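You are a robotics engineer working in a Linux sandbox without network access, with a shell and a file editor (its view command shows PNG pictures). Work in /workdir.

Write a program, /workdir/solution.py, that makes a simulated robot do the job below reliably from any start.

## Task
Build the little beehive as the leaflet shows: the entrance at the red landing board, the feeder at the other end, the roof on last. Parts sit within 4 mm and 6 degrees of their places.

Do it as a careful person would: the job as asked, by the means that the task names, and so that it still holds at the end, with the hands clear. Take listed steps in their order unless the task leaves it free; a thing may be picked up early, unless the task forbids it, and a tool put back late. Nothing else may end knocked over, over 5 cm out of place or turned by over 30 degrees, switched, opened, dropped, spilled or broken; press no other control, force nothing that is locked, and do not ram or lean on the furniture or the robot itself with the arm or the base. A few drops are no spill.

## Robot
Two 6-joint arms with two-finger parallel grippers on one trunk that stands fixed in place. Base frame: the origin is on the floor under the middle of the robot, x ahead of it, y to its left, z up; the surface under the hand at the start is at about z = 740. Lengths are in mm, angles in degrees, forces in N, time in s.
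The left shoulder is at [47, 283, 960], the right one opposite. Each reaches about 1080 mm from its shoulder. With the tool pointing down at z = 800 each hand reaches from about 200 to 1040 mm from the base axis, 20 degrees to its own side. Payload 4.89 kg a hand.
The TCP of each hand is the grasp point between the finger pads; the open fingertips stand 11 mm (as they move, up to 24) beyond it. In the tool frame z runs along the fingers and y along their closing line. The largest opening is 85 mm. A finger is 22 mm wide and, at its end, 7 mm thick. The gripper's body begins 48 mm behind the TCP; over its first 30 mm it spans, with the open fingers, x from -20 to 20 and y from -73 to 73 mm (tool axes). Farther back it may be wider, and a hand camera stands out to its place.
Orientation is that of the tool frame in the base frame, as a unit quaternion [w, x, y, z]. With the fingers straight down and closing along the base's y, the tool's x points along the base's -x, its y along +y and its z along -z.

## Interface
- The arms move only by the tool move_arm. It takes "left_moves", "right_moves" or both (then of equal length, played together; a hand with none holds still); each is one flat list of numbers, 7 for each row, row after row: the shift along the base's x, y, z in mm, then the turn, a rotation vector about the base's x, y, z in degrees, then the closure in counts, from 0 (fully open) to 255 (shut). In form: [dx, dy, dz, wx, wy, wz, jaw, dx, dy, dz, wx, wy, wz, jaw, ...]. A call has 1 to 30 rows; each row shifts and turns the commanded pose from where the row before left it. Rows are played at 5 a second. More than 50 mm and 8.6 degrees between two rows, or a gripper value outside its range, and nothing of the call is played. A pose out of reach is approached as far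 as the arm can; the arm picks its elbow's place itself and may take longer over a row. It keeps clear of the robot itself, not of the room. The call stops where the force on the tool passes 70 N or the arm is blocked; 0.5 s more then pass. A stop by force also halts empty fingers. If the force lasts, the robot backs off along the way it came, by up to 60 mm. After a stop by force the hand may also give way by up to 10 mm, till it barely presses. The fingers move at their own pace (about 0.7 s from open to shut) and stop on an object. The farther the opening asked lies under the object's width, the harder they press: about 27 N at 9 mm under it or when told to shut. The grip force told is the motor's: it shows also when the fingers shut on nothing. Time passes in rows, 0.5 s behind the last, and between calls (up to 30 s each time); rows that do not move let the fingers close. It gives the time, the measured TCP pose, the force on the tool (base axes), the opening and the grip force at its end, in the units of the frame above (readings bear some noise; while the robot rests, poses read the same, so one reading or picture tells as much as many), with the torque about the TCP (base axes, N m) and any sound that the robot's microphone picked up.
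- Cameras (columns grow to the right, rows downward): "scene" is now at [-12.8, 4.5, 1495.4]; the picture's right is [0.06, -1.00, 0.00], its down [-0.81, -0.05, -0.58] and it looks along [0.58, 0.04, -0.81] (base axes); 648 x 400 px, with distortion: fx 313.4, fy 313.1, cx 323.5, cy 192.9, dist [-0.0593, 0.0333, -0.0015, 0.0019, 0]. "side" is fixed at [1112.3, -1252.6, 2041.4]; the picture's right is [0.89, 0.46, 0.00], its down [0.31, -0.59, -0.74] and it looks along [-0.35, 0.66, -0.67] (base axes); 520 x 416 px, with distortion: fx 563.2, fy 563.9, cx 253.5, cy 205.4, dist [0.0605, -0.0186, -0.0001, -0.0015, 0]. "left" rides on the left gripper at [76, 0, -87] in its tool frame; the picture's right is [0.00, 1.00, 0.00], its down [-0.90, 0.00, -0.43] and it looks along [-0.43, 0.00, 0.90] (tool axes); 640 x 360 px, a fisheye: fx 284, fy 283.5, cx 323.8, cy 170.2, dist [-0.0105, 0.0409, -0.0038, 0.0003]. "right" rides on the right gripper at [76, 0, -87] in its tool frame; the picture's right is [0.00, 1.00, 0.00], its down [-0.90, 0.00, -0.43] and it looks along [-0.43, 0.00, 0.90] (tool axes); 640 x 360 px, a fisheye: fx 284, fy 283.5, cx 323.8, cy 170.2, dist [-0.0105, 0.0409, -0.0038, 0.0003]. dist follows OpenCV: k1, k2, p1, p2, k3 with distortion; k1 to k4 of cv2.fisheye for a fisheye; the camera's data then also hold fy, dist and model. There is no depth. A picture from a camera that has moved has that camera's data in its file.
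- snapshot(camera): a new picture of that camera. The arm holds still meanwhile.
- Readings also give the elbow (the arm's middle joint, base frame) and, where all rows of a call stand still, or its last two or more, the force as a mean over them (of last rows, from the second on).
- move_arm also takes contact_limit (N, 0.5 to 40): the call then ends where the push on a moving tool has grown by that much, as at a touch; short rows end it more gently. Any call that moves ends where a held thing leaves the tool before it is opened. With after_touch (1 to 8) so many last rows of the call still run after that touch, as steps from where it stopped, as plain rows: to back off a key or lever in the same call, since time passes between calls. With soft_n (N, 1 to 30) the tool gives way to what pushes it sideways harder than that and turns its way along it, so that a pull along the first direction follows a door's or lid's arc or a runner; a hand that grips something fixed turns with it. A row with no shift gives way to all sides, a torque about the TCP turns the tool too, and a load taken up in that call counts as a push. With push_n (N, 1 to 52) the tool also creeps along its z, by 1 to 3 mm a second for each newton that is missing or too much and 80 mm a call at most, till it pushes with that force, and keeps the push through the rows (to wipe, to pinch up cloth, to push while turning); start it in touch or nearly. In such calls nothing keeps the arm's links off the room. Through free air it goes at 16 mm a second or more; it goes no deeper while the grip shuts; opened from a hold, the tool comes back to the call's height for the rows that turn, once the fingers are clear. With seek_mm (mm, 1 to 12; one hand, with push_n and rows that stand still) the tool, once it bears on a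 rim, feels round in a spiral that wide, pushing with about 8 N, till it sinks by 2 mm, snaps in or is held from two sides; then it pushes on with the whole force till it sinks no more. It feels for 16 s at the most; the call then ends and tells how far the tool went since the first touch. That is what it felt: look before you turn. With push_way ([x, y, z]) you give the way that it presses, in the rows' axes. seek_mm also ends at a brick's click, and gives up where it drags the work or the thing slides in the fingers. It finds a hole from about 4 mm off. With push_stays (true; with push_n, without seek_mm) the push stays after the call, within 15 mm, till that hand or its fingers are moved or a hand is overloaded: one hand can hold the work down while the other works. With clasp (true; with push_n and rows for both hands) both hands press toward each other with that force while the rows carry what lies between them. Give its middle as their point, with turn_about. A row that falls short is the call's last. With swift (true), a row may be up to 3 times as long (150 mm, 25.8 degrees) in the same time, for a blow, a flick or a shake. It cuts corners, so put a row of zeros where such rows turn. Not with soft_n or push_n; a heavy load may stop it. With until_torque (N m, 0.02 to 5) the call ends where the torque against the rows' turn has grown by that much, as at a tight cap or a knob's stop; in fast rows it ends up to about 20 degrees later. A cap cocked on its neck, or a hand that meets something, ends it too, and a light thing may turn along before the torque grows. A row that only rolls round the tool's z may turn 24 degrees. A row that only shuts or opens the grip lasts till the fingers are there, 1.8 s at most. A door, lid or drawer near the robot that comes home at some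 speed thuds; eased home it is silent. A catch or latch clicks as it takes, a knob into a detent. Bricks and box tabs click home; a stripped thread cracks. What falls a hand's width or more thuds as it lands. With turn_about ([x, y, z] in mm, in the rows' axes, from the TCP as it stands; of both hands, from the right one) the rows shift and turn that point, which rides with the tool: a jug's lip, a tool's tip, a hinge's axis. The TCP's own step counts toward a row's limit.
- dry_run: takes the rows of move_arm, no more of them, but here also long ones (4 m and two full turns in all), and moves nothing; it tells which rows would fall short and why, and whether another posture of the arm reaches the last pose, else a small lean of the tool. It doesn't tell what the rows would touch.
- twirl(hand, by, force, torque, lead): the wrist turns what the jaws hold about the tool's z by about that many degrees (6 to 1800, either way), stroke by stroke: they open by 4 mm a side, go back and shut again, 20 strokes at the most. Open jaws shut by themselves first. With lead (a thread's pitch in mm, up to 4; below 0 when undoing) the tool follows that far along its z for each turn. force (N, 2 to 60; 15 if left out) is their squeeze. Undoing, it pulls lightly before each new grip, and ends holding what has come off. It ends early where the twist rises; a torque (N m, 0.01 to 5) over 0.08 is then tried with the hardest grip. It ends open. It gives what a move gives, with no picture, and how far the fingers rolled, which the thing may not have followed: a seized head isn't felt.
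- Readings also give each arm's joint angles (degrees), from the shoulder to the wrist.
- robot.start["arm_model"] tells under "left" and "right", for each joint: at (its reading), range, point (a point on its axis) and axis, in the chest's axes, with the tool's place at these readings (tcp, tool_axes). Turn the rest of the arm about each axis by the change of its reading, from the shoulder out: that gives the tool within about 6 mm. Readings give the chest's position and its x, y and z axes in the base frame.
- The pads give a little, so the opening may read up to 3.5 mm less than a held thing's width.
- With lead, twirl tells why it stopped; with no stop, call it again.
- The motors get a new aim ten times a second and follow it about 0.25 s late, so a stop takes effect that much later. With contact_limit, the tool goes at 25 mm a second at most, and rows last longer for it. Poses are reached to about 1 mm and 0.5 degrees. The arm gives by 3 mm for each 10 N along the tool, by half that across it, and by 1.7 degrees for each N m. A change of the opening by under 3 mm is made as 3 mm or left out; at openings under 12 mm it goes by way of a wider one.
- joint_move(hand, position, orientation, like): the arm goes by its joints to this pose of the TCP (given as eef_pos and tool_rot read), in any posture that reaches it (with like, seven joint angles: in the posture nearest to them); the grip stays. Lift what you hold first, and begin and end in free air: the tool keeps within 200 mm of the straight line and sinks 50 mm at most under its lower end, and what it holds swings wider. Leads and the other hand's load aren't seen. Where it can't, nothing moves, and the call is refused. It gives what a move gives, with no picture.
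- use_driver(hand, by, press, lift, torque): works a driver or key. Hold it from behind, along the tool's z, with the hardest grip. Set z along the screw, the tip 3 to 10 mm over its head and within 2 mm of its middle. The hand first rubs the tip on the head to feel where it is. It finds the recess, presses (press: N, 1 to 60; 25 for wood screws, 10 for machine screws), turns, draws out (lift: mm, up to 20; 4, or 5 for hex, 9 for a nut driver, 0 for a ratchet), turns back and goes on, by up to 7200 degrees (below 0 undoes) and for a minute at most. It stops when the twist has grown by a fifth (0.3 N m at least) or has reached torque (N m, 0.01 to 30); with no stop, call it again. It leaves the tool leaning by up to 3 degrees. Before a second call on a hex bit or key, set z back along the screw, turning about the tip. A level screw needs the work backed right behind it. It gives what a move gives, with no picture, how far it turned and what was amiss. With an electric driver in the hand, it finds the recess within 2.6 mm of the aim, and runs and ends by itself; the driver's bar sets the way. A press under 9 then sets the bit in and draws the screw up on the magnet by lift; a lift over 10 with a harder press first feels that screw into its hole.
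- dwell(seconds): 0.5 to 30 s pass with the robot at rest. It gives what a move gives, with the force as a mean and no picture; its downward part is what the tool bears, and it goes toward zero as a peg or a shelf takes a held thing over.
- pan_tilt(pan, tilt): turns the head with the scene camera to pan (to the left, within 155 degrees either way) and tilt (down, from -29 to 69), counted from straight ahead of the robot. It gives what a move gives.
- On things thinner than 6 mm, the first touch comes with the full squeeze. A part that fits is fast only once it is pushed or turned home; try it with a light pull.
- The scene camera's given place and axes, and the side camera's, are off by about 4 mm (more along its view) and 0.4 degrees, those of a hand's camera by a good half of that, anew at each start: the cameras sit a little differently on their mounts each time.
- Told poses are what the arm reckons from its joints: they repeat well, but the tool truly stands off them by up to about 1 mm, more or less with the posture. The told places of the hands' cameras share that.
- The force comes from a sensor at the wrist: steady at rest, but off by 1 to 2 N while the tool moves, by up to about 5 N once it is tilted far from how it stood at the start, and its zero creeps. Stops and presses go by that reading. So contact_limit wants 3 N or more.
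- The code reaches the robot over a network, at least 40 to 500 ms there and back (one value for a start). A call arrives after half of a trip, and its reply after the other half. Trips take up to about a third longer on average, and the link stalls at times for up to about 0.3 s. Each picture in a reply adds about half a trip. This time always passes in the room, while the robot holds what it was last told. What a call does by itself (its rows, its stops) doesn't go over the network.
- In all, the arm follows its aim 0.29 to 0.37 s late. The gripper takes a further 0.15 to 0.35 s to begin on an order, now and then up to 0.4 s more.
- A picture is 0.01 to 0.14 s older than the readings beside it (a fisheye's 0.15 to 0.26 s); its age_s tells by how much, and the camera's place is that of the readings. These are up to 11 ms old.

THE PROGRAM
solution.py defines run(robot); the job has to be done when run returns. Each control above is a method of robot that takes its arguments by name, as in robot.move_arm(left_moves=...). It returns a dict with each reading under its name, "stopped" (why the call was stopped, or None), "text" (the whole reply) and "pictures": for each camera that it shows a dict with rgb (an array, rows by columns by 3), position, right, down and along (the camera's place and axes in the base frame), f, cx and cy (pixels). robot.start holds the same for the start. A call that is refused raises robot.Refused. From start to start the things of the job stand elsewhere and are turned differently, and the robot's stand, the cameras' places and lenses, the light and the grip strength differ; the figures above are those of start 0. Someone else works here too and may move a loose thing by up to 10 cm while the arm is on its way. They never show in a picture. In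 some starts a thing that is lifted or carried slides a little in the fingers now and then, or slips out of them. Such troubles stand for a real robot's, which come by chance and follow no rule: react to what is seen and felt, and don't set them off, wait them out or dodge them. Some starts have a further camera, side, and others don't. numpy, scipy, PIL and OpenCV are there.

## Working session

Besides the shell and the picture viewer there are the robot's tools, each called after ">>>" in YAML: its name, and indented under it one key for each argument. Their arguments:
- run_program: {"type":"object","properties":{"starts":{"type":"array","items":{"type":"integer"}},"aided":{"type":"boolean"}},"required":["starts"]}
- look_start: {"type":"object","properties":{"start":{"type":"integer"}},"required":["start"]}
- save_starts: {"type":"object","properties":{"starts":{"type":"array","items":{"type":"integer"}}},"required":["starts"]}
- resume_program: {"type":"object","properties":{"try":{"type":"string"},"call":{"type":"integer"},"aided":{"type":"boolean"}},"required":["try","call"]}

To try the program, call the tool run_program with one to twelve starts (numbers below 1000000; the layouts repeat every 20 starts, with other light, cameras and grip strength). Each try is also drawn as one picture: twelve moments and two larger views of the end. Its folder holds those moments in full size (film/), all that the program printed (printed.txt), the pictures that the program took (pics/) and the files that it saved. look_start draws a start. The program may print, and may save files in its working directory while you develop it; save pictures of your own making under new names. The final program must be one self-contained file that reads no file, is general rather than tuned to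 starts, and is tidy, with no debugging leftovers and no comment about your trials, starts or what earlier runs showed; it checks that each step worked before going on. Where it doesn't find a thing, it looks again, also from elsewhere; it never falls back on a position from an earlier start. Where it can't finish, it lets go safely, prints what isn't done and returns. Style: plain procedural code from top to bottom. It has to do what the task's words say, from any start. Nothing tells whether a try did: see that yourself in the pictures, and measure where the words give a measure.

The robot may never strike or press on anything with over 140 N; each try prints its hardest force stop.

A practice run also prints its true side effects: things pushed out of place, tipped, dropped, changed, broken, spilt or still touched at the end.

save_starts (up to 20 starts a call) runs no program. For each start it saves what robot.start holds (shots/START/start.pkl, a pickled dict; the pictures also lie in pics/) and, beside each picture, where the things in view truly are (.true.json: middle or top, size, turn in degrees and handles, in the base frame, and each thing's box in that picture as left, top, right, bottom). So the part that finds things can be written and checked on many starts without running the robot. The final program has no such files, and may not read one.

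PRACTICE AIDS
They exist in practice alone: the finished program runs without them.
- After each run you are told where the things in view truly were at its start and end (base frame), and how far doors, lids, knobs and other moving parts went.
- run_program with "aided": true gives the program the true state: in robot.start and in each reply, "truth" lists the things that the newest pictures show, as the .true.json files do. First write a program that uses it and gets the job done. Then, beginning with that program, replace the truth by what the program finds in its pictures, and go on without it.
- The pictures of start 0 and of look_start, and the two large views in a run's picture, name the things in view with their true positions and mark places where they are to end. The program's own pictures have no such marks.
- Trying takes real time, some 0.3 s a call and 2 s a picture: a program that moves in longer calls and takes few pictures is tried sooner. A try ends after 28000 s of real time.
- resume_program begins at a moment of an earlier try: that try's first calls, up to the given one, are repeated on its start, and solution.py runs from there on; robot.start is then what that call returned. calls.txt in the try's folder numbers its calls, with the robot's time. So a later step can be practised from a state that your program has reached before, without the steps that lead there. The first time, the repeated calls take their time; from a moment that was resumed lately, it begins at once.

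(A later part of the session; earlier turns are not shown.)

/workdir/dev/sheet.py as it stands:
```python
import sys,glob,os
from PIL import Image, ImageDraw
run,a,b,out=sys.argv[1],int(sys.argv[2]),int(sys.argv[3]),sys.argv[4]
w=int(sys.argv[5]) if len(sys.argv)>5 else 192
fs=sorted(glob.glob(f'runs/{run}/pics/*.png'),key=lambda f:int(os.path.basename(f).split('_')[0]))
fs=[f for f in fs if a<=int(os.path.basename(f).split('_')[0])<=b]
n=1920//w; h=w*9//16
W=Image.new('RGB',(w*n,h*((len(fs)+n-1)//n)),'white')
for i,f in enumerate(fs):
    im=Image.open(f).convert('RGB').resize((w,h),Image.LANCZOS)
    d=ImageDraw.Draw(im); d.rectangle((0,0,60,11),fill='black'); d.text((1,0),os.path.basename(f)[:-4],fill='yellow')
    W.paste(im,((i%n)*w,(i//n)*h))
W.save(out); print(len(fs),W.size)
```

View /workdir/dev/s1.png

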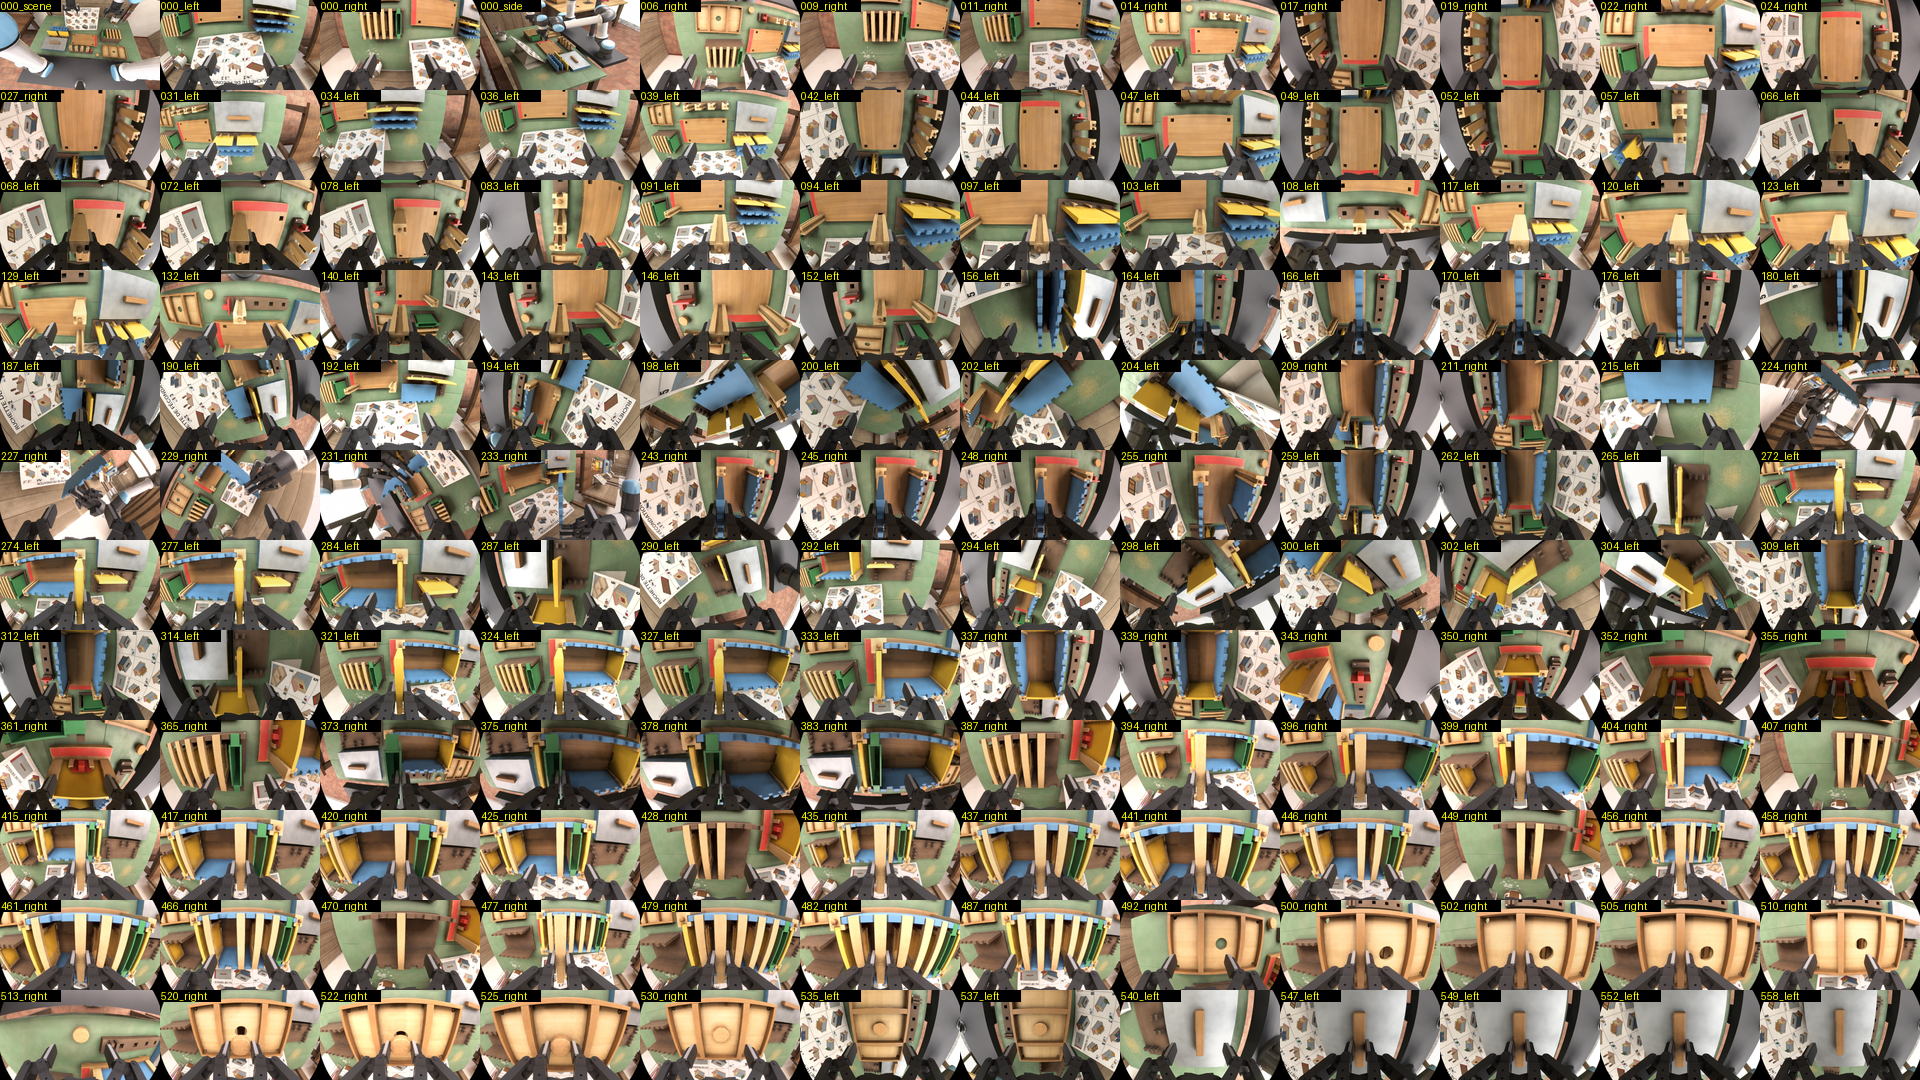

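View /workdir/dev/s2.png

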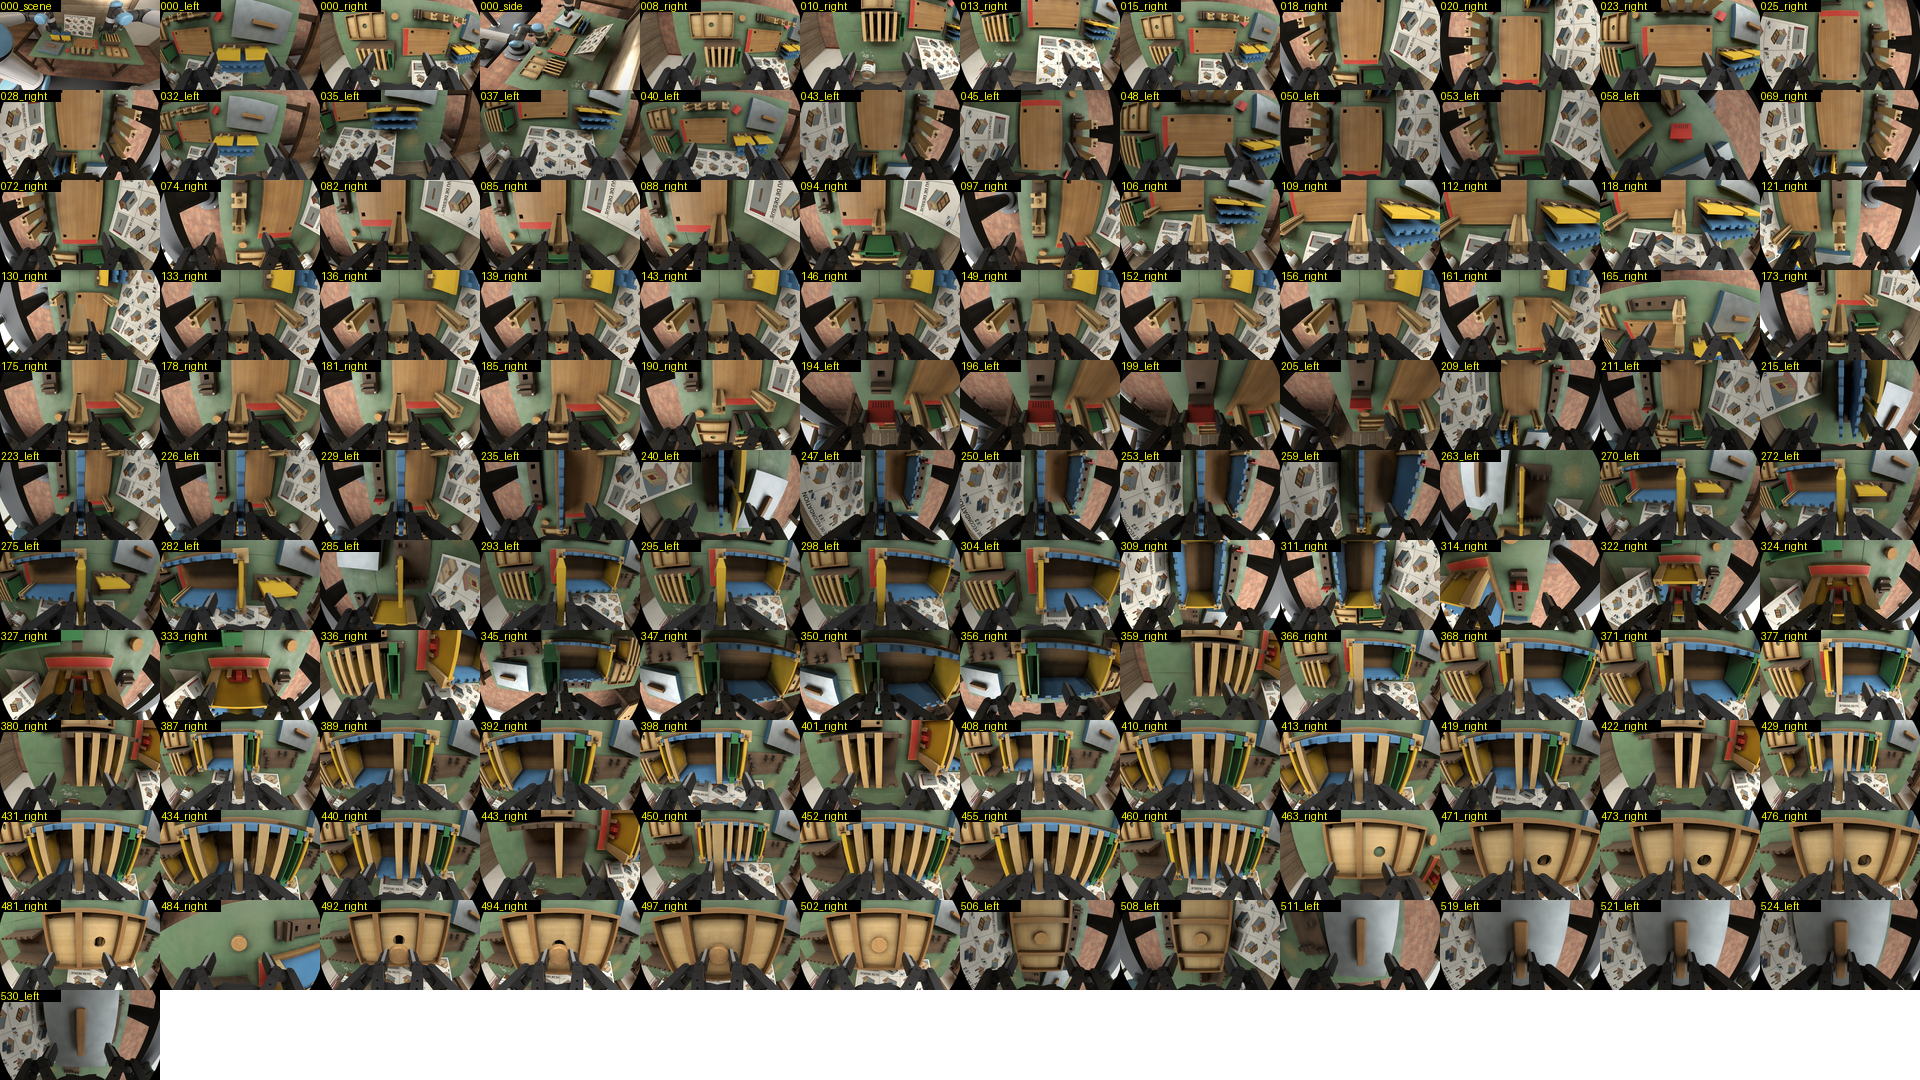

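View /workdir/dev/s3.png

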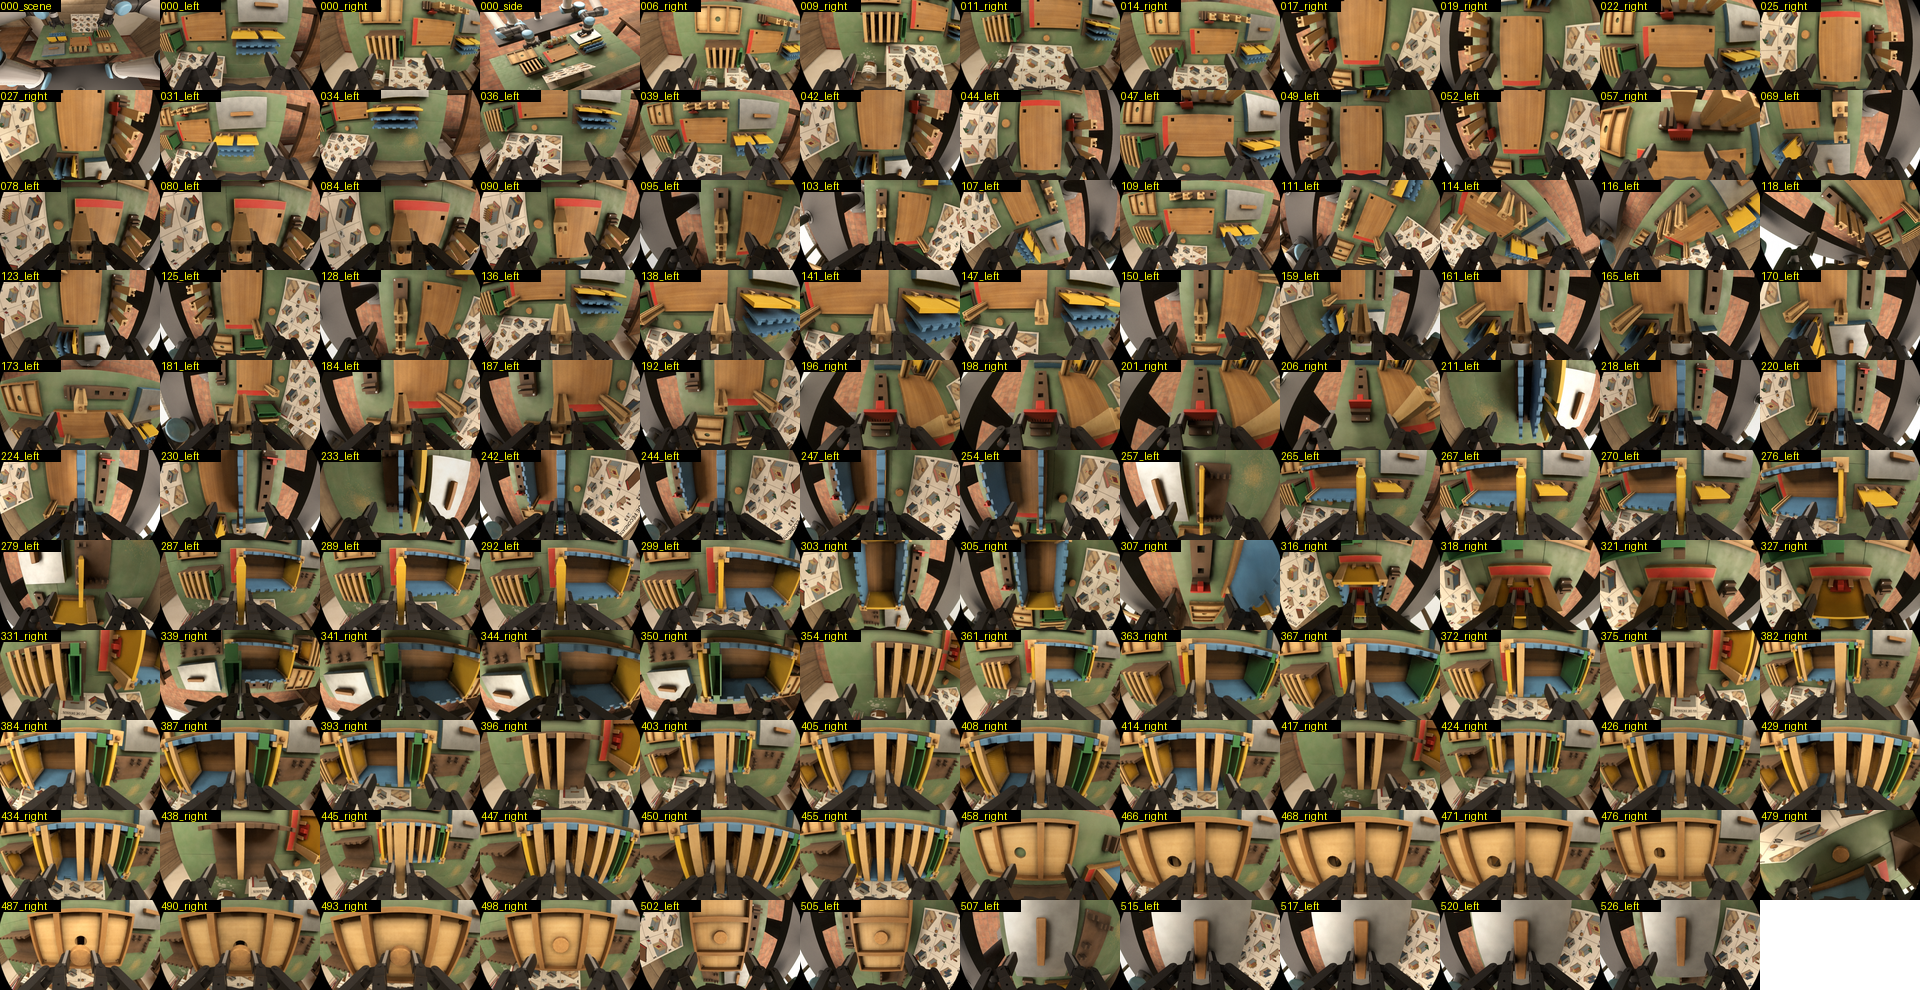

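View /workdir/dev/s4.png

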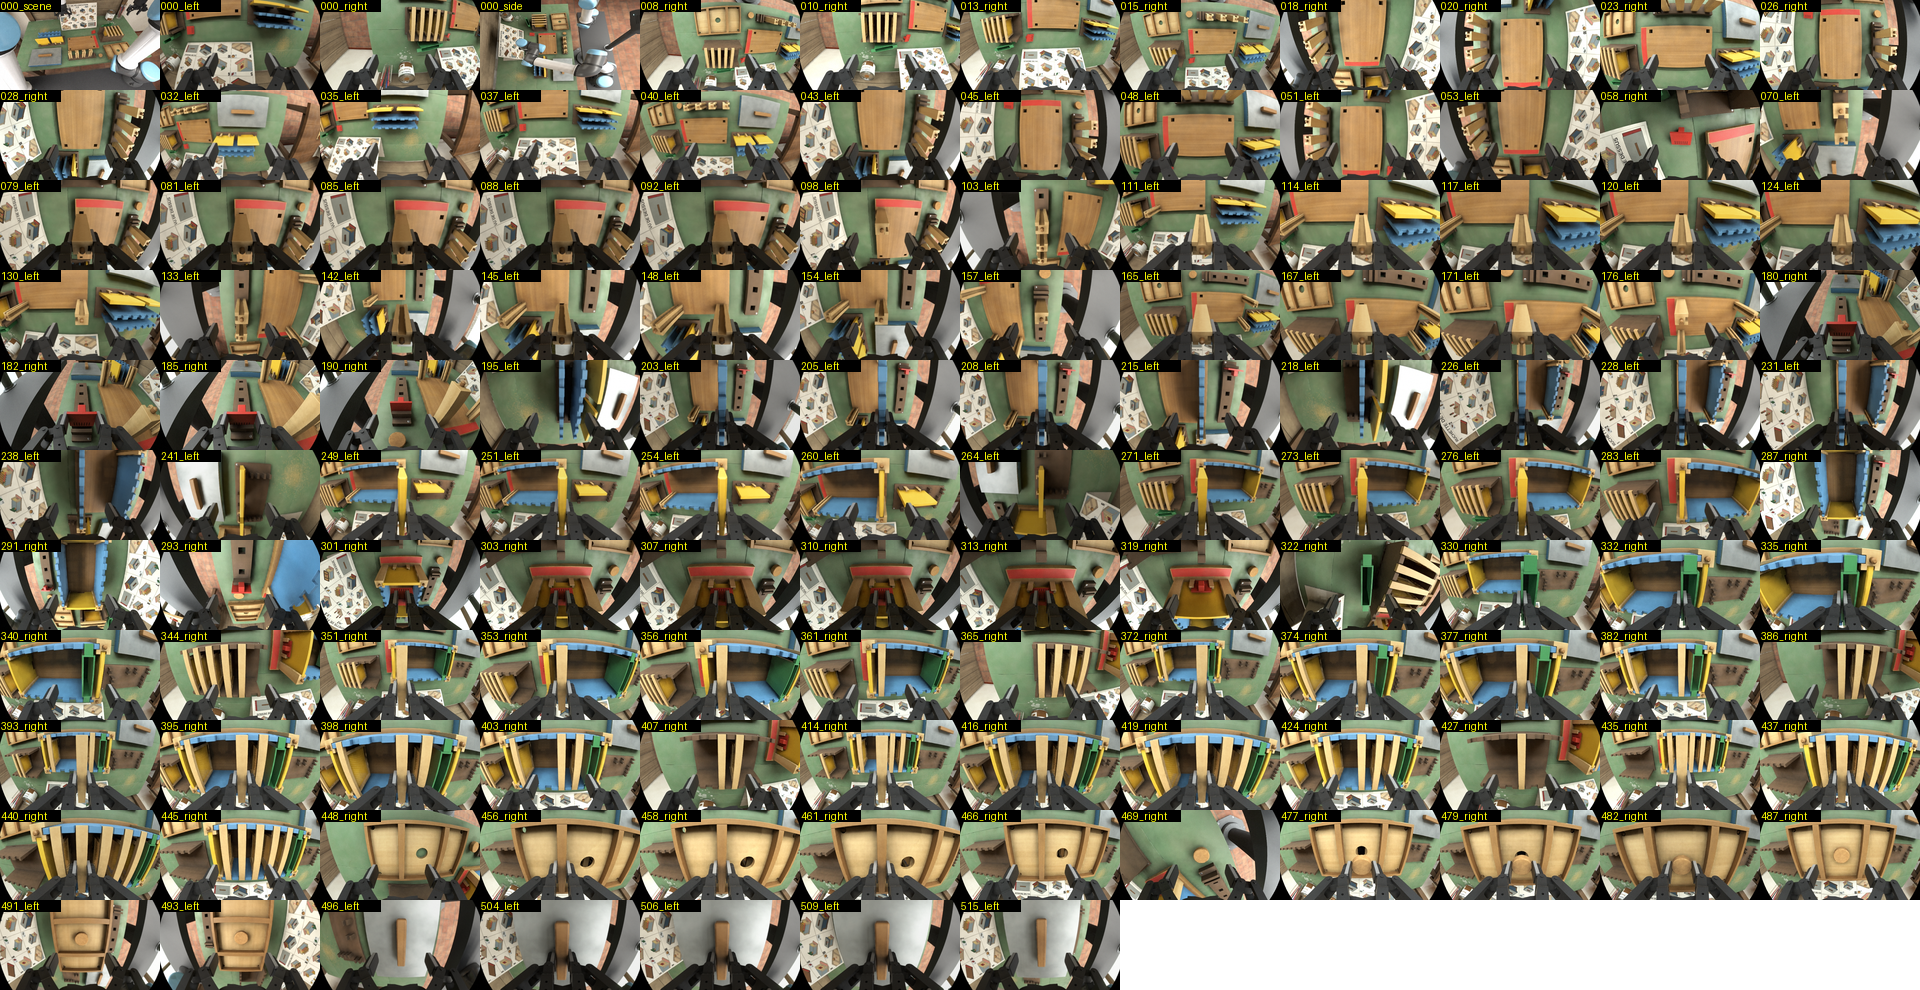

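>>> run_program:
  starts: [284,287,288,290,293,295,297,299]

```text
start 284: the program ran to its end; ended at 1165 s after 457 calls; force stops 0; side effects: none; picture: runs/040_start284/film.png
truly, at the start (base frame, mm): grooved post middle [470.0, 130.0, 810.0], turned -90.0 degrees; grooved post middle [470.0, 72.0, 810.0], turned -90.0 degrees; grooved post middle [470.0, 14.0, 810.0], turned -90.0 degrees; grooved post middle [470.0, -44.0, 810.0], turned -90.0 degrees; notched side wall middle [752.0, 318.0, 803.0], turned -90.0 degrees; notched side wall middle [710.0, 318.0, 803.0], turned -90.0 degrees; plain end wall middle [668.0, 388.0, 803.0], turned -90.0 degrees; entrance wall middle [663.0, 248.0, 803.0], turned -90.0 degrees; entrance slide middle [470.0, -86.0, 781.0], turned 0.0 degrees; syrup feeder middle [702.0, -225.0, 799.0], turned -90.0 degrees; comb frame middle [702.0, -261.0, 800.0], turned -90.0 degrees; comb frame middle [702.0, -297.0, 800.0], turned -90.0 degrees; comb frame middle [702.0, -333.0, 800.0], turned -90.0 degrees; comb frame middle [702.0, -369.0, 800.0], turned -90.0 degrees; comb frame middle [702.0, -405.0, 800.0], turned -90.0 degrees; crown board middle [507.0, -315.0, 752.0], turned -95.0 degrees
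truly, at the end (base frame, mm): grooved post middle [702.0, -109.0, 815.0], turned -90.0 degrees; grooved post middle [568.0, 127.0, 815.0], turned 90.0 degrees; grooved post middle [702.0, 127.0, 815.0], turned 0.0 degrees; grooved post middle [568.0, -109.0, 815.0], turned 180.0 degrees; notched side wall middle [567.0, 9.0, 819.0], turned 90.0 degrees; notched side wall middle [702.0, 9.0, 819.0], turned -90.0 degrees; plain end wall middle [634.0, 127.0, 819.0], turned 0.0 degrees; entrance wall middle [634.0, -113.0, 819.0], turned 0.0 degrees; entrance slide middle [634.0, -125.0, 787.0], turned 0.0 degrees; syrup feeder middle [636.0, 99.0, 827.0], turned 90.0 degrees; comb frame middle [634.0, -81.0, 828.0], turned -90.0 degrees; comb frame middle [635.0, 27.0, 828.0], turned -90.0 degrees; comb frame middle [635.0, -45.0, 828.0], turned -90.0 degrees; comb frame middle [635.0, -9.0, 828.0], turned -90.0 degrees; comb frame middle [635.0, 63.0, 828.0], turned -90.0 degrees; crown board middle [635.0, 9.0, 886.0], turned -90.0 degrees
The hive is built.

start 287: the program ran to its end; ended at 1434 s after 452 calls; force stops 0; side effects: none; picture: runs/040_start287/film.png
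truly, at the start (base frame, mm): grooved post middle [320.0, 30.0, 810.0], turned -90.0 degrees; grooved post middle [320.0, -28.0, 810.0], turned -90.0 degrees; grooved post middle [320.0, -86.0, 810.0], turned -90.0 degrees; grooved post middle [320.0, -144.0, 810.0], turned -90.0 degrees; notched side wall middle [602.0, 218.0, 803.0], turned -90.0 degrees; notched side wall middle [560.0, 218.0, 803.0], turned -90.0 degrees; plain end wall middle [518.0, 288.0, 803.0], turned -90.0 degrees; entrance wall middle [513.0, 148.0, 803.0], turned -90.0 degrees; entrance slide middle [320.0, -186.0, 781.0], turned 0.0 degrees; syrup feeder middle [552.0, -325.0, 799.0], turned -90.0 degrees; comb frame middle [552.0, -361.0, 800.0], turned -90.0 degrees; comb frame middle [552.0, -397.0, 800.0], turned -90.0 degrees; comb frame middle [552.0, -433.0, 800.0], turned -90.0 degrees; comb frame middle [552.0, -469.0, 800.0], turned -90.0 degrees; comb frame middle [552.0, -505.0, 800.0], turned -90.0 degrees; crown board middle [346.0, -427.0, 752.0], turned -87.0 degrees
truly, at the end (base frame, mm): grooved post middle [418.0, -208.0, 815.0], turned 180.0 degrees; grooved post middle [418.0, 28.0, 815.0], turned 89.0 degrees; grooved post middle [552.0, 28.0, 815.0], turned 0.0 degrees; grooved post middle [552.0, -208.0, 815.0], turned -90.0 degrees; notched side wall middle [418.0, -90.0, 819.0], turned -90.0 degrees; notched side wall middle [552.0, -90.0, 819.0], turned -90.0 degrees; plain end wall middle [485.0, 27.0, 819.0], turned 0.0 degrees; entrance wall middle [485.0, -213.0, 819.0], turned 0.0 degrees; entrance slide middle [485.0, -225.0, 787.0], turned 0.0 degrees; syrup feeder middle [483.0, 1.0, 827.0], turned 90.0 degrees; comb frame middle [485.0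, -179.0, 828.0], turned -90.0 degrees; comb frame middle [485.0, -144.0, 828.0], turned -90.0 degrees; comb frame middle [485.0, -108.0, 828.0], turned -90.0 degrees; comb frame middle [485.0, -72.0, 828.0], turned -90.0 degrees; comb frame middle [484.0, -35.0, 828.0], turned -90.0 degrees; crown board middle [371.0, -449.0, 752.0], turned -88.0 degrees
Not fitted: crown board, cork, roof

start 288: the program ran to its end; ended at 1082 s after 425 calls; force stops 0; side effects: none; picture: runs/040_start288/film.png
truly, at the start (base frame, mm): grooved post middle [270.0, 130.0, 810.0], turned -90.0 degrees; grooved post middle [270.0, 72.0, 810.0], turned -90.0 degrees; grooved post middle [270.0, 14.0, 810.0], turned -90.0 degrees; grooved post middle [270.0, -44.0, 810.0], turned -90.0 degrees; notched side wall middle [552.0, 318.0, 803.0], turned -90.0 degrees; notched side wall middle [510.0, 318.0, 803.0], turned -90.0 degrees; plain end wall middle [468.0, 388.0, 803.0], turned -90.0 degrees; entrance wall middle [463.0, 248.0, 803.0], turned -90.0 degrees; entrance slide middle [270.0, -86.0, 781.0], turned 0.0 degrees; syrup feeder middle [502.0, -225.0, 799.0], turned -90.0 degrees; comb frame middle [502.0, -261.0, 800.0], turned -90.0 degrees; comb frame middle [502.0, -297.0, 800.0], turned -90.0 degrees; comb frame middle [502.0, -333.0, 800.0], turned -90.0 degrees; comb frame middle [502.0, -369.0, 800.0], turned -90.0 degrees; comb frame middle [502.0, -405.0, 800.0], turned -90.0 degrees; crown board middle [310.0, -351.0, 752.0], turned -98.0 degrees
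truly, at the end (base frame, mm): grooved post middle [502.0, -108.0, 815.0], turned -90.0 degrees; grooved post middle [502.0, 128.0, 815.0], turned -1.0 degrees; grooved post middle [368.0, 128.0, 815.0], turned 90.0 degrees; grooved post middle [368.0, -108.0, 815.0], turned 180.0 degrees; notched side wall middle [368.0, 10.0, 819.0], turned -90.0 degrees; notched side wall middle [502.0, 11.0, 819.0], turned 90.0 degrees; plain end wall middle [434.0, 128.0, 819.0], turned 1.0 degrees; entrance wall middle [434.0, -112.0, 819.0], turned 0.0 degrees; entrance slide middle [435.0, -124.0, 787.0], turned 0.0 degrees; syrup feeder middle [436.0, 101.0, 827.0], turned 90.0 degrees; comb frame middle [435.0, -79.0, 828.0], turned -90.0 degrees; comb frame middle [435.0, -44.0, 828.0], turned -90.0 degrees; comb frame middle [435.0, -7.0, 828.0], turned -90.0 degrees; comb frame middle [436.0, 28.0, 828.0], turned -90.0 degrees; comb frame middle [435.0, 65.0, 828.0], turned -90.0 degrees; crown board middle [435.0, 11.0, 886.0], turned -90.0 degrees
The hive is built.

start 290: the program ran to its end; ended at 1542 s after 698 calls; force stops 0; side effects: none; picture: runs/040_start290/film.png
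truly, at the start (base frame, mm): grooved post middle [470.0, 130.0, 810.0], turned -90.0 degrees; grooved post middle [470.0, 72.0, 810.0], turned -90.0 degrees; grooved post middle [470.0, 14.0, 810.0], turned -90.0 degrees; grooved post middle [470.0, -44.0, 810.0], turned -90.0 degrees; notched side wall middle [752.0, 318.0, 803.0], turned -90.0 degrees; notched side wall middle [710.0, 318.0, 803.0], turned -90.0 degrees; plain end wall middle [668.0, 388.0, 803.0], turned -90.0 degrees; entrance wall middle [663.0, 248.0, 803.0], turned -90.0 degrees; entrance slide middle [470.0, -86.0, 781.0], turned 0.0 degrees; syrup feeder middle [702.0, -225.0, 799.0], turned -90.0 degrees; comb frame middle [702.0, -261.0, 800.0], turned -90.0 degrees; comb frame middle [702.0, -297.0, 800.0], turned -90.0 degrees; comb frame middle [702.0, -333.0, 800.0], turned -90.0 degrees; comb frame middle [702.0, -369.0, 800.0], turned -90.0 degrees; comb frame middle [702.0, -405.0, 800.0], turned -90.0 degrees; crown board middle [518.0, -332.0, 752.0], turned -86.0 degrees
truly, at the end (base frame, mm): grooved post middle [702.0, -108.0, 815.0], turned -90.0 degrees; grooved post middle [568.0, 128.0, 815.0], turned 91.0 degrees; grooved post middle [703.0, 128.0, 815.0], turned 0.0 degrees; grooved post middle [568.0, -108.0, 815.0], turned 180.0 degrees; notched side wall middle [568.0, 11.0, 819.0], turned -90.0 degrees; notched side wall middle [702.0, 10.0, 819.0], turned -90.0 degrees; plain end wall middle [636.0, 128.0, 819.0], turned 0.0 degrees; entrance wall middle [635.0, -112.0, 819.0], turned 0.0 degrees; entrance slide middle [635.0, -124.0, 787.0], turned 0.0 degrees; syrup feeder middle [633.0, 101.0, 827.0], turned 90.0 degrees; comb frame middle [634.0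, -80.0, 828.0], turned -90.0 degrees; comb frame middle [634.0, -44.0, 828.0], turned -90.0 degrees; comb frame middle [634.0, -7.0, 828.0], turned -90.0 degrees; comb frame middle [634.0, 28.0, 828.0], turned -91.0 degrees; comb frame middle [634.0, 64.0, 828.0], turned -90.0 degrees; crown board middle [634.0, 10.0, 886.0], turned -90.0 degrees
The hive is built.

start 293: the program ran to its end; ended at 1050 s after 438 calls; force stops 0; side effects: none; picture: runs/040_start293/film.png
truly, at the start (base frame, mm): grooved post middle [270.0, 230.0, 810.0], turned -90.0 degrees; grooved post middle [270.0, 172.0, 810.0], turned -90.0 degrees; grooved post middle [270.0, 114.0, 810.0], turned -90.0 degrees; grooved post middle [270.0, 56.0, 810.0], turned -90.0 degrees; notched side wall middle [552.0, 418.0, 803.0], turned -90.0 degrees; notched side wall middle [510.0, 418.0, 803.0], turned -90.0 degrees; plain end wall middle [468.0, 488.0, 803.0], turned -90.0 degrees; entrance wall middle [463.0, 348.0, 803.0], turned -90.0 degrees; entrance slide middle [270.0, 14.0, 781.0], turned 0.0 degrees; syrup feeder middle [502.0, -125.0, 799.0], turned -90.0 degrees; comb frame middle [502.0, -161.0, 800.0], turned -90.0 degrees; comb frame middle [502.0, -197.0, 800.0], turned -90.0 degrees; comb frame middle [502.0, -233.0, 800.0], turned -90.0 degrees; comb frame middle [502.0, -269.0, 800.0], turned -90.0 degrees; comb frame middle [502.0, -305.0, 800.0], turned -90.0 degrees; crown board middle [315.0, -225.0, 752.0], turned -87.0 degrees
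truly, at the end (base frame, mm): grooved post middle [502.0, -8.0, 815.0], turned -90.0 degrees; grooved post middle [368.0, 228.0, 815.0], turned 90.0 degrees; grooved post middle [368.0, -8.0, 815.0], turned 180.0 degrees; grooved post middle [502.0, 228.0, 815.0], turned 0.0 degrees; notched side wall middle [368.0, 111.0, 819.0], turned 90.0 degrees; notched side wall middle [502.0, 111.0, 819.0], turned 90.0 degrees; plain end wall middle [434.0, 228.0, 819.0], turned 0.0 degrees; entrance wall middle [435.0, -12.0, 819.0], turned 0.0 degrees; entrance slide middle [435.0, -24.0, 787.0], turned 0.0 degrees; syrup feeder middle [435.0, 201.0, 827.0], turned 90.0 degrees; comb frame middle [435.0, 165.0, 828.0], turned -90.0 degrees; comb frame middle [435.0, 57.0, 828.0], turned -90.0 degrees; comb frame middle [436.0, 93.0, 828.0], turned -90.0 degrees; comb frame middle [435.0, 129.0, 828.0], turned -90.0 degrees; comb frame middle [435.0, 21.0, 828.0], turned -90.0 degrees; crown board middle [435.0, 111.0, 886.0], turned -89.0 degrees
The hive is built.

start 295: the program ran to its end; ended at 1446 s after 509 calls; force stops 0; side effects: none; picture: runs/040_start295/film.png
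truly, at the start (base frame, mm): grooved post middle [470.0, 130.0, 810.0], turned -90.0 degrees; grooved post middle [470.0, 72.0, 810.0], turned -90.0 degrees; grooved post middle [470.0, 14.0, 810.0], turned -90.0 degrees; grooved post middle [470.0, -44.0, 810.0], turned -90.0 degrees; notched side wall middle [752.0, 318.0, 803.0], turned -90.0 degrees; notched side wall middle [710.0, 318.0, 803.0], turned -90.0 degrees; plain end wall middle [668.0, 388.0, 803.0], turned -90.0 degrees; entrance wall middle [663.0, 248.0, 803.0], turned -90.0 degrees; entrance slide middle [470.0, -86.0, 781.0], turned 0.0 degrees; syrup feeder middle [702.0, -225.0, 799.0], turned -90.0 degrees; comb frame middle [702.0, -261.0, 800.0], turned -90.0 degrees; comb frame middle [702.0, -297.0, 800.0], turned -90.0 degrees; comb frame middle [702.0, -333.0, 800.0], turned -90.0 degrees; comb frame middle [702.0, -369.0, 800.0], turned -90.0 degrees; comb frame middle [702.0, -405.0, 800.0], turned -90.0 degrees; crown board middle [498.0, -363.0, 752.0], turned -92.0 degrees
truly, at the end (base frame, mm): grooved post middle [702.0, -108.0, 815.0], turned -90.0 degrees; grooved post middle [568.0, 128.0, 815.0], turned 90.0 degrees; grooved post middle [702.0, 128.0, 815.0], turned -1.0 degrees; grooved post middle [568.0, -108.0, 815.0], turned -180.0 degrees; notched side wall middle [568.0, 11.0, 819.0], turned -90.0 degrees; notched side wall middle [702.0, 10.0, 819.0], turned -90.0 degrees; plain end wall middle [634.0, 128.0, 819.0], turned 0.0 degrees; entrance wall middle [634.0, -113.0, 819.0], turned 0.0 degrees; entrance slide middle [635.0, -124.0, 787.0], turned 0.0 degrees; syrup feeder middle [635.0, 101.0, 827.0], turned 90.0 degrees; comb frame middle [634.0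, -80.0, 828.0], turned -90.0 degrees; comb frame middle [635.0, -7.0, 828.0], turned -90.0 degrees; comb frame middle [634.0, -43.0, 828.0], turned -90.0 degrees; comb frame middle [635.0, 29.0, 828.0], turned -90.0 degrees; comb frame middle [635.0, 65.0, 828.0], turned -90.0 degrees; crown board middle [635.0, 10.0, 886.0], turned -90.0 degrees
The hive is built.

start 297: the program ran to its end; ended at 1483 s after 519 calls; force stops 0; side effects: none; picture: runs/040_start297/film.png
truly, at the start (base frame, mm): grooved post middle [320.0, 30.0, 810.0], turned -90.0 degrees; grooved post middle [320.0, -28.0, 810.0], turned -90.0 degrees; grooved post middle [320.0, -86.0, 810.0], turned -90.0 degrees; grooved post middle [320.0, -144.0, 810.0], turned -90.0 degrees; notched side wall middle [602.0, 218.0, 803.0], turned -90.0 degrees; notched side wall middle [560.0, 218.0, 803.0], turned -90.0 degrees; plain end wall middle [518.0, 288.0, 803.0], turned -90.0 degrees; entrance wall middle [513.0, 148.0, 803.0], turned -90.0 degrees; entrance slide middle [320.0, -186.0, 781.0], turned 0.0 degrees; syrup feeder middle [552.0, -325.0, 799.0], turned -90.0 degrees; comb frame middle [552.0, -361.0, 800.0], turned -90.0 degrees; comb frame middle [552.0, -397.0, 800.0], turned -90.0 degrees; comb frame middle [552.0, -433.0, 800.0], turned -90.0 degrees; comb frame middle [552.0, -469.0, 800.0], turned -90.0 degrees; comb frame middle [552.0, -505.0, 800.0], turned -90.0 degrees; crown board middle [356.0, -471.0, 752.0], turned -94.0 degrees
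truly, at the end (base frame, mm): grooved post middle [418.0, -208.0, 815.0], turned 179.0 degrees; grooved post middle [418.0, 28.0, 815.0], turned 91.0 degrees; grooved post middle [552.0, 28.0, 815.0], turned -2.0 degrees; grooved post middle [552.0, -208.0, 815.0], turned -90.0 degrees; notched side wall middle [418.0, -90.0, 819.0], turned -90.0 degrees; notched side wall middle [552.0, -91.0, 819.0], turned -90.0 degrees; plain end wall middle [485.0, 28.0, 819.0], turned 0.0 degrees; entrance wall middle [485.0, -213.0, 819.0], turned 0.0 degrees; entrance slide middle [485.0, -224.0, 787.0], turned 0.0 degrees; syrup feeder middle [485.0, -1.0, 827.0], turned 90.0 degrees; comb frame middle [484.0, -37.0, 828.0], turned -90.0 degrees; comb frame middle [485.0, -144.0, 828.0], turned -90.0 degrees; comb frame middle [484.0, -109.0, 828.0], turned -90.0 degrees; comb frame middle [486.0, -73.0, 828.0], turned -90.0 degrees; comb frame middle [485.0, -180.0, 828.0], turned -90.0 degrees; crown board middle [357.0, -460.0, 752.0], turned -94.0 degrees
Not fitted: crown board, cork, roof

start 299: the program ran to its end; ended at 1040 s after 424 calls; force stops 0; side effects: none; picture: runs/040_start299/film.png
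truly, at the start (base frame, mm): grooved post middle [370.0, 130.0, 810.0], turned -90.0 degrees; grooved post middle [370.0, 72.0, 810.0], turned -90.0 degrees; grooved post middle [370.0, 14.0, 810.0], turned -90.0 degrees; grooved post middle [370.0, -44.0, 810.0], turned -90.0 degrees; notched side wall middle [652.0, 318.0, 803.0], turned -90.0 degrees; notched side wall middle [610.0, 318.0, 803.0], turned -90.0 degrees; plain end wall middle [568.0, 388.0, 803.0], turned -90.0 degrees; entrance wall middle [563.0, 248.0, 803.0], turned -90.0 degrees; entrance slide middle [370.0, -86.0, 781.0], turned 0.0 degrees; syrup feeder middle [706.0, -208.0, 787.0], turned 175.0 degrees; comb frame middle [602.0, -261.0, 800.0], turned -90.0 degrees; comb frame middle [602.0, -297.0, 800.0], turned -90.0 degrees; comb frame middle [602.0, -333.0, 800.0], turned -90.0 degrees; comb frame middle [602.0, -369.0, 800.0], turned -90.0 degrees; comb frame middle [602.0, -405.0, 800.0], turned -90.0 degrees; crown board middle [415.0, -355.0, 752.0], turned -91.0 degrees
truly, at the end (base frame, mm): grooved post middle [602.0, -108.0, 815.0], turned -90.0 degrees; grooved post middle [602.0, 128.0, 815.0], turned 1.0 degrees; grooved post middle [468.0, 128.0, 815.0], turned 90.0 degrees; grooved post middle [468.0, -108.0, 815.0], turned 180.0 degrees; notched side wall middle [468.0, 10.0, 819.0], turned 90.0 degrees; notched side wall middle [602.0, 11.0, 819.0], turned -90.0 degrees; plain end wall middle [534.0, 128.0, 819.0], turned 0.0 degrees; entrance wall middle [535.0, -113.0, 819.0], turned 0.0 degrees; entrance slide middle [536.0, -125.0, 787.0], turned 0.0 degrees; syrup feeder middle [535.0, 101.0, 827.0], turned 90.0 degrees; comb frame middle [535.0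, -80.0, 828.0], turned -90.0 degrees; comb frame middle [536.0, -44.0, 828.0], turned -90.0 degrees; comb frame middle [536.0, -8.0, 828.0], turned -90.0 degrees; comb frame middle [536.0, 29.0, 828.0], turned -90.0 degrees; comb frame middle [535.0, 65.0, 828.0], turned -90.0 degrees; crown board middle [536.0, 10.0, 886.0], turned -90.0 degrees
The hive is built.
```

```bash
cd /workdir && cmp solution.py dev/solution_038.py && echo same; python3 - <<'EOF'
import ast, re
s = open('solution.py').read()
t = ast.parse(s)
names = [n.name for n in t.body if isinstance(n, ast.FunctionDef)]
print('dupes', {n for n in names if names.count(n) > 1})
print('unused', [n for n in names if len(re.findall(r'\b' + n + r'\b', s)) < 2])
consts = [x.id for n in t.body if isinstance(n, ast.Assign) for tg in n.targets for x in ast.walk(tg) if isinstance(x, ast.Name)]
print('unused consts', [n for n in consts if len(re.findall(r'\b' + n + r'\b', s)) < 2])
print('longest line', max(map(len, s.splitlines())))
EOF
grep -n -i "print(\|open(\|imwrite\|truth\|pickle\|debug\|start [0-9]\|np.save\|sleep" solution.py; sed -n 1,14p solution.py; tail -60 solution.py
```

```text
same
dupes set()
unused []
unused consts []
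longest line 123
1841:    print("Not fitted: " + ", ".join(kind for kind, _ in left) if left else "The hive is built.")
"""Builds the little beehive of the leaflet.

The robot surveys the bench with its hand cameras, calibrates them on the floor board and
then fits the parts in the leaflet's order. Each part is found by its colour and outline,
measured again in the fingers, lowered under a force limit and checked in a picture.
Poses are 4 x 4 matrices in the base frame; lengths are in mm, angles in degrees.
"""
from itertools import product

import cv2
import numpy as np
from scipy.spatial.transform import Rotation, Slerp


    hive, part = STATE["hive"], parts[0]
    option = choose(parts, grips_of(part["kind"]), hive, seats, unlike(part["kind"]))
    if option:
        hand, part, grip, seat = option
        measure_hive(hand)
        return (part, seat) if take(hand, part, grip) else None
    free_both_hands()
    option = choose([part], rough_grips(part), part, [shift()], all_but(part))
    if option:
        hand, _, grip, _ = option
        measure_hive(other_than(hand))
        seat = hand_over(part, seats) if take_over(hand) and take(hand, part, grip) else None
        return None if seat is None else (part, seat)
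    if not part.pop("strayed", False):
        stand_up(part)
        lose(part)
    return None


def fit_part(kind, seat):
    """Fits a part of this kind into its seat in the hive, trying anew after each mishap. True if it sits there."""
    hive, (entry, turns) = STATE["hive"], FITS[kind]
    for _ in range(9):
        if kind == "slide":
            pick_up_slide()
        if kind != "post":
            stand_slide()
        if not loose_parts(kind) and not search_for(kind):
            return False
        parts = loose_parts(kind)
        in_the_way = [part for part in parts if distance(part["pose"], hive["pose"] @ seat) < 60]
        strays = [part for part in parts if part.get("strayed")]
        held = fetch(in_the_way or strays or parts, [seat @ turn(z=yaw) for yaw in turns])
        if held and deliver(held[0], hive, held[1], entry):
            join_hive(*held)
            return True
        hive["measured by"] = None
    return False


def build_hive():
    """Works through the leaflet's steps. Gives those that are left undone."""
    STATE["hive"] = first_sight()
    if not STATE["hive"]:
        return STEPS
    THINGS.append(STATE["hive"])
    survey()
    pick_up_slide()
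    done = 0
    while done < len(STEPS) and fit_part(*STEPS[done]):
        done += 1
    free_both_hands()
    park(STATE["working"])
    return STEPS[done:]


def run(robot):
    begin(robot)
    left = build_hive()
    print("Not fitted: " + ", ".join(kind for kind, _ in left) if left else "The hive is built.")
```

```bash
cd /workdir; python3 dev/sheet.py 040_start287 380 9999 dev/s1.png 240; python3 dev/sheet.py 040_start297 380 9999 dev/s2.png 240; tail -75 runs/040_start287/calls.txt | awk '{printf "%s:%s:%s ", $1, $2, substr($4,1,4)}'; ls src; wc -l src/*
```

```text
42 (1920, 810)
33 (1920, 675)
378:928.2:move 379:928.4:snap 380:932.6:move 381:932.8:snap 382:969.6:move 383:972.2:move 384:972.4:snap 385:977.2:move 386:977.4:snap 387:981.4:move 388:986.2:move 389:986.4:snap 390:1023.3:move 391:1025.9:move 392:1026.0:snap 393:1030.2:move 394:1030.4:snap 395:1034.5:move 396:1034.7:snap 397:1071.6:move 398:1074.2:move 399:1074.4:snap 400:1079.1:move 401:1079.3:snap 402:1084.3:move 403:1084.5:snap 404:1089.4:move 405:1089.6:snap 406:1126.5:move 407:1129.1:move 408:1129.3:snap 409:1133.4:move 410:1133.6:snap 411:1137.7:move 412:1137.9:snap 413:1174.8:move 414:1177.4:move 415:1177.6:snap 416:1182.3:move 417:1182.5:snap 418:1186.5:move 419:1191.3:move 420:1191.5:snap 421:1228.4:move 422:1231.0:move 423:1231.2:snap 424:1235.3:move 425:1235.5:snap 426:1239.6:move 427:1239.8:snap 428:1276.7:move 429:1279.3:move 430:1279.5:snap 431:1284.2:move 432:1284.4:snap 433:1289.4:move 434:1294.3:move 435:1294.4:snap 436:1331.3:move 437:1333.9:move 438:1334.1:snap 439:1338.3:move 440:1338.5:snap 441:1342.6:move 442:1342.8:snap 443:1379.7:move 444:1382.3:move 445:1382.4:snap 446:1387.2:move 447:1387.4:snap 448:1392.4:move 449:1392.5:snap 450:1397.3:move 451:1397.5:snap 452:1434.0:move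 00_head.py
10_geometry.py
20_models.py
30_camera.py
40_fit.py
50_find.py
55_identify.py
60_motion.py
70_plan.py
75_survey.py
80_job.py
   14 src/00_head.py
  148 src/10_geometry.py
  107 src/20_models.py
   63 src/30_camera.py
  193 src/40_fit.py
  125 src/50_find.py
  194 src/55_identify.py
  225 src/60_motion.py
  189 src/70_plan.py
  173 src/75_survey.py
  410 src/80_job.py
 1841 total
```

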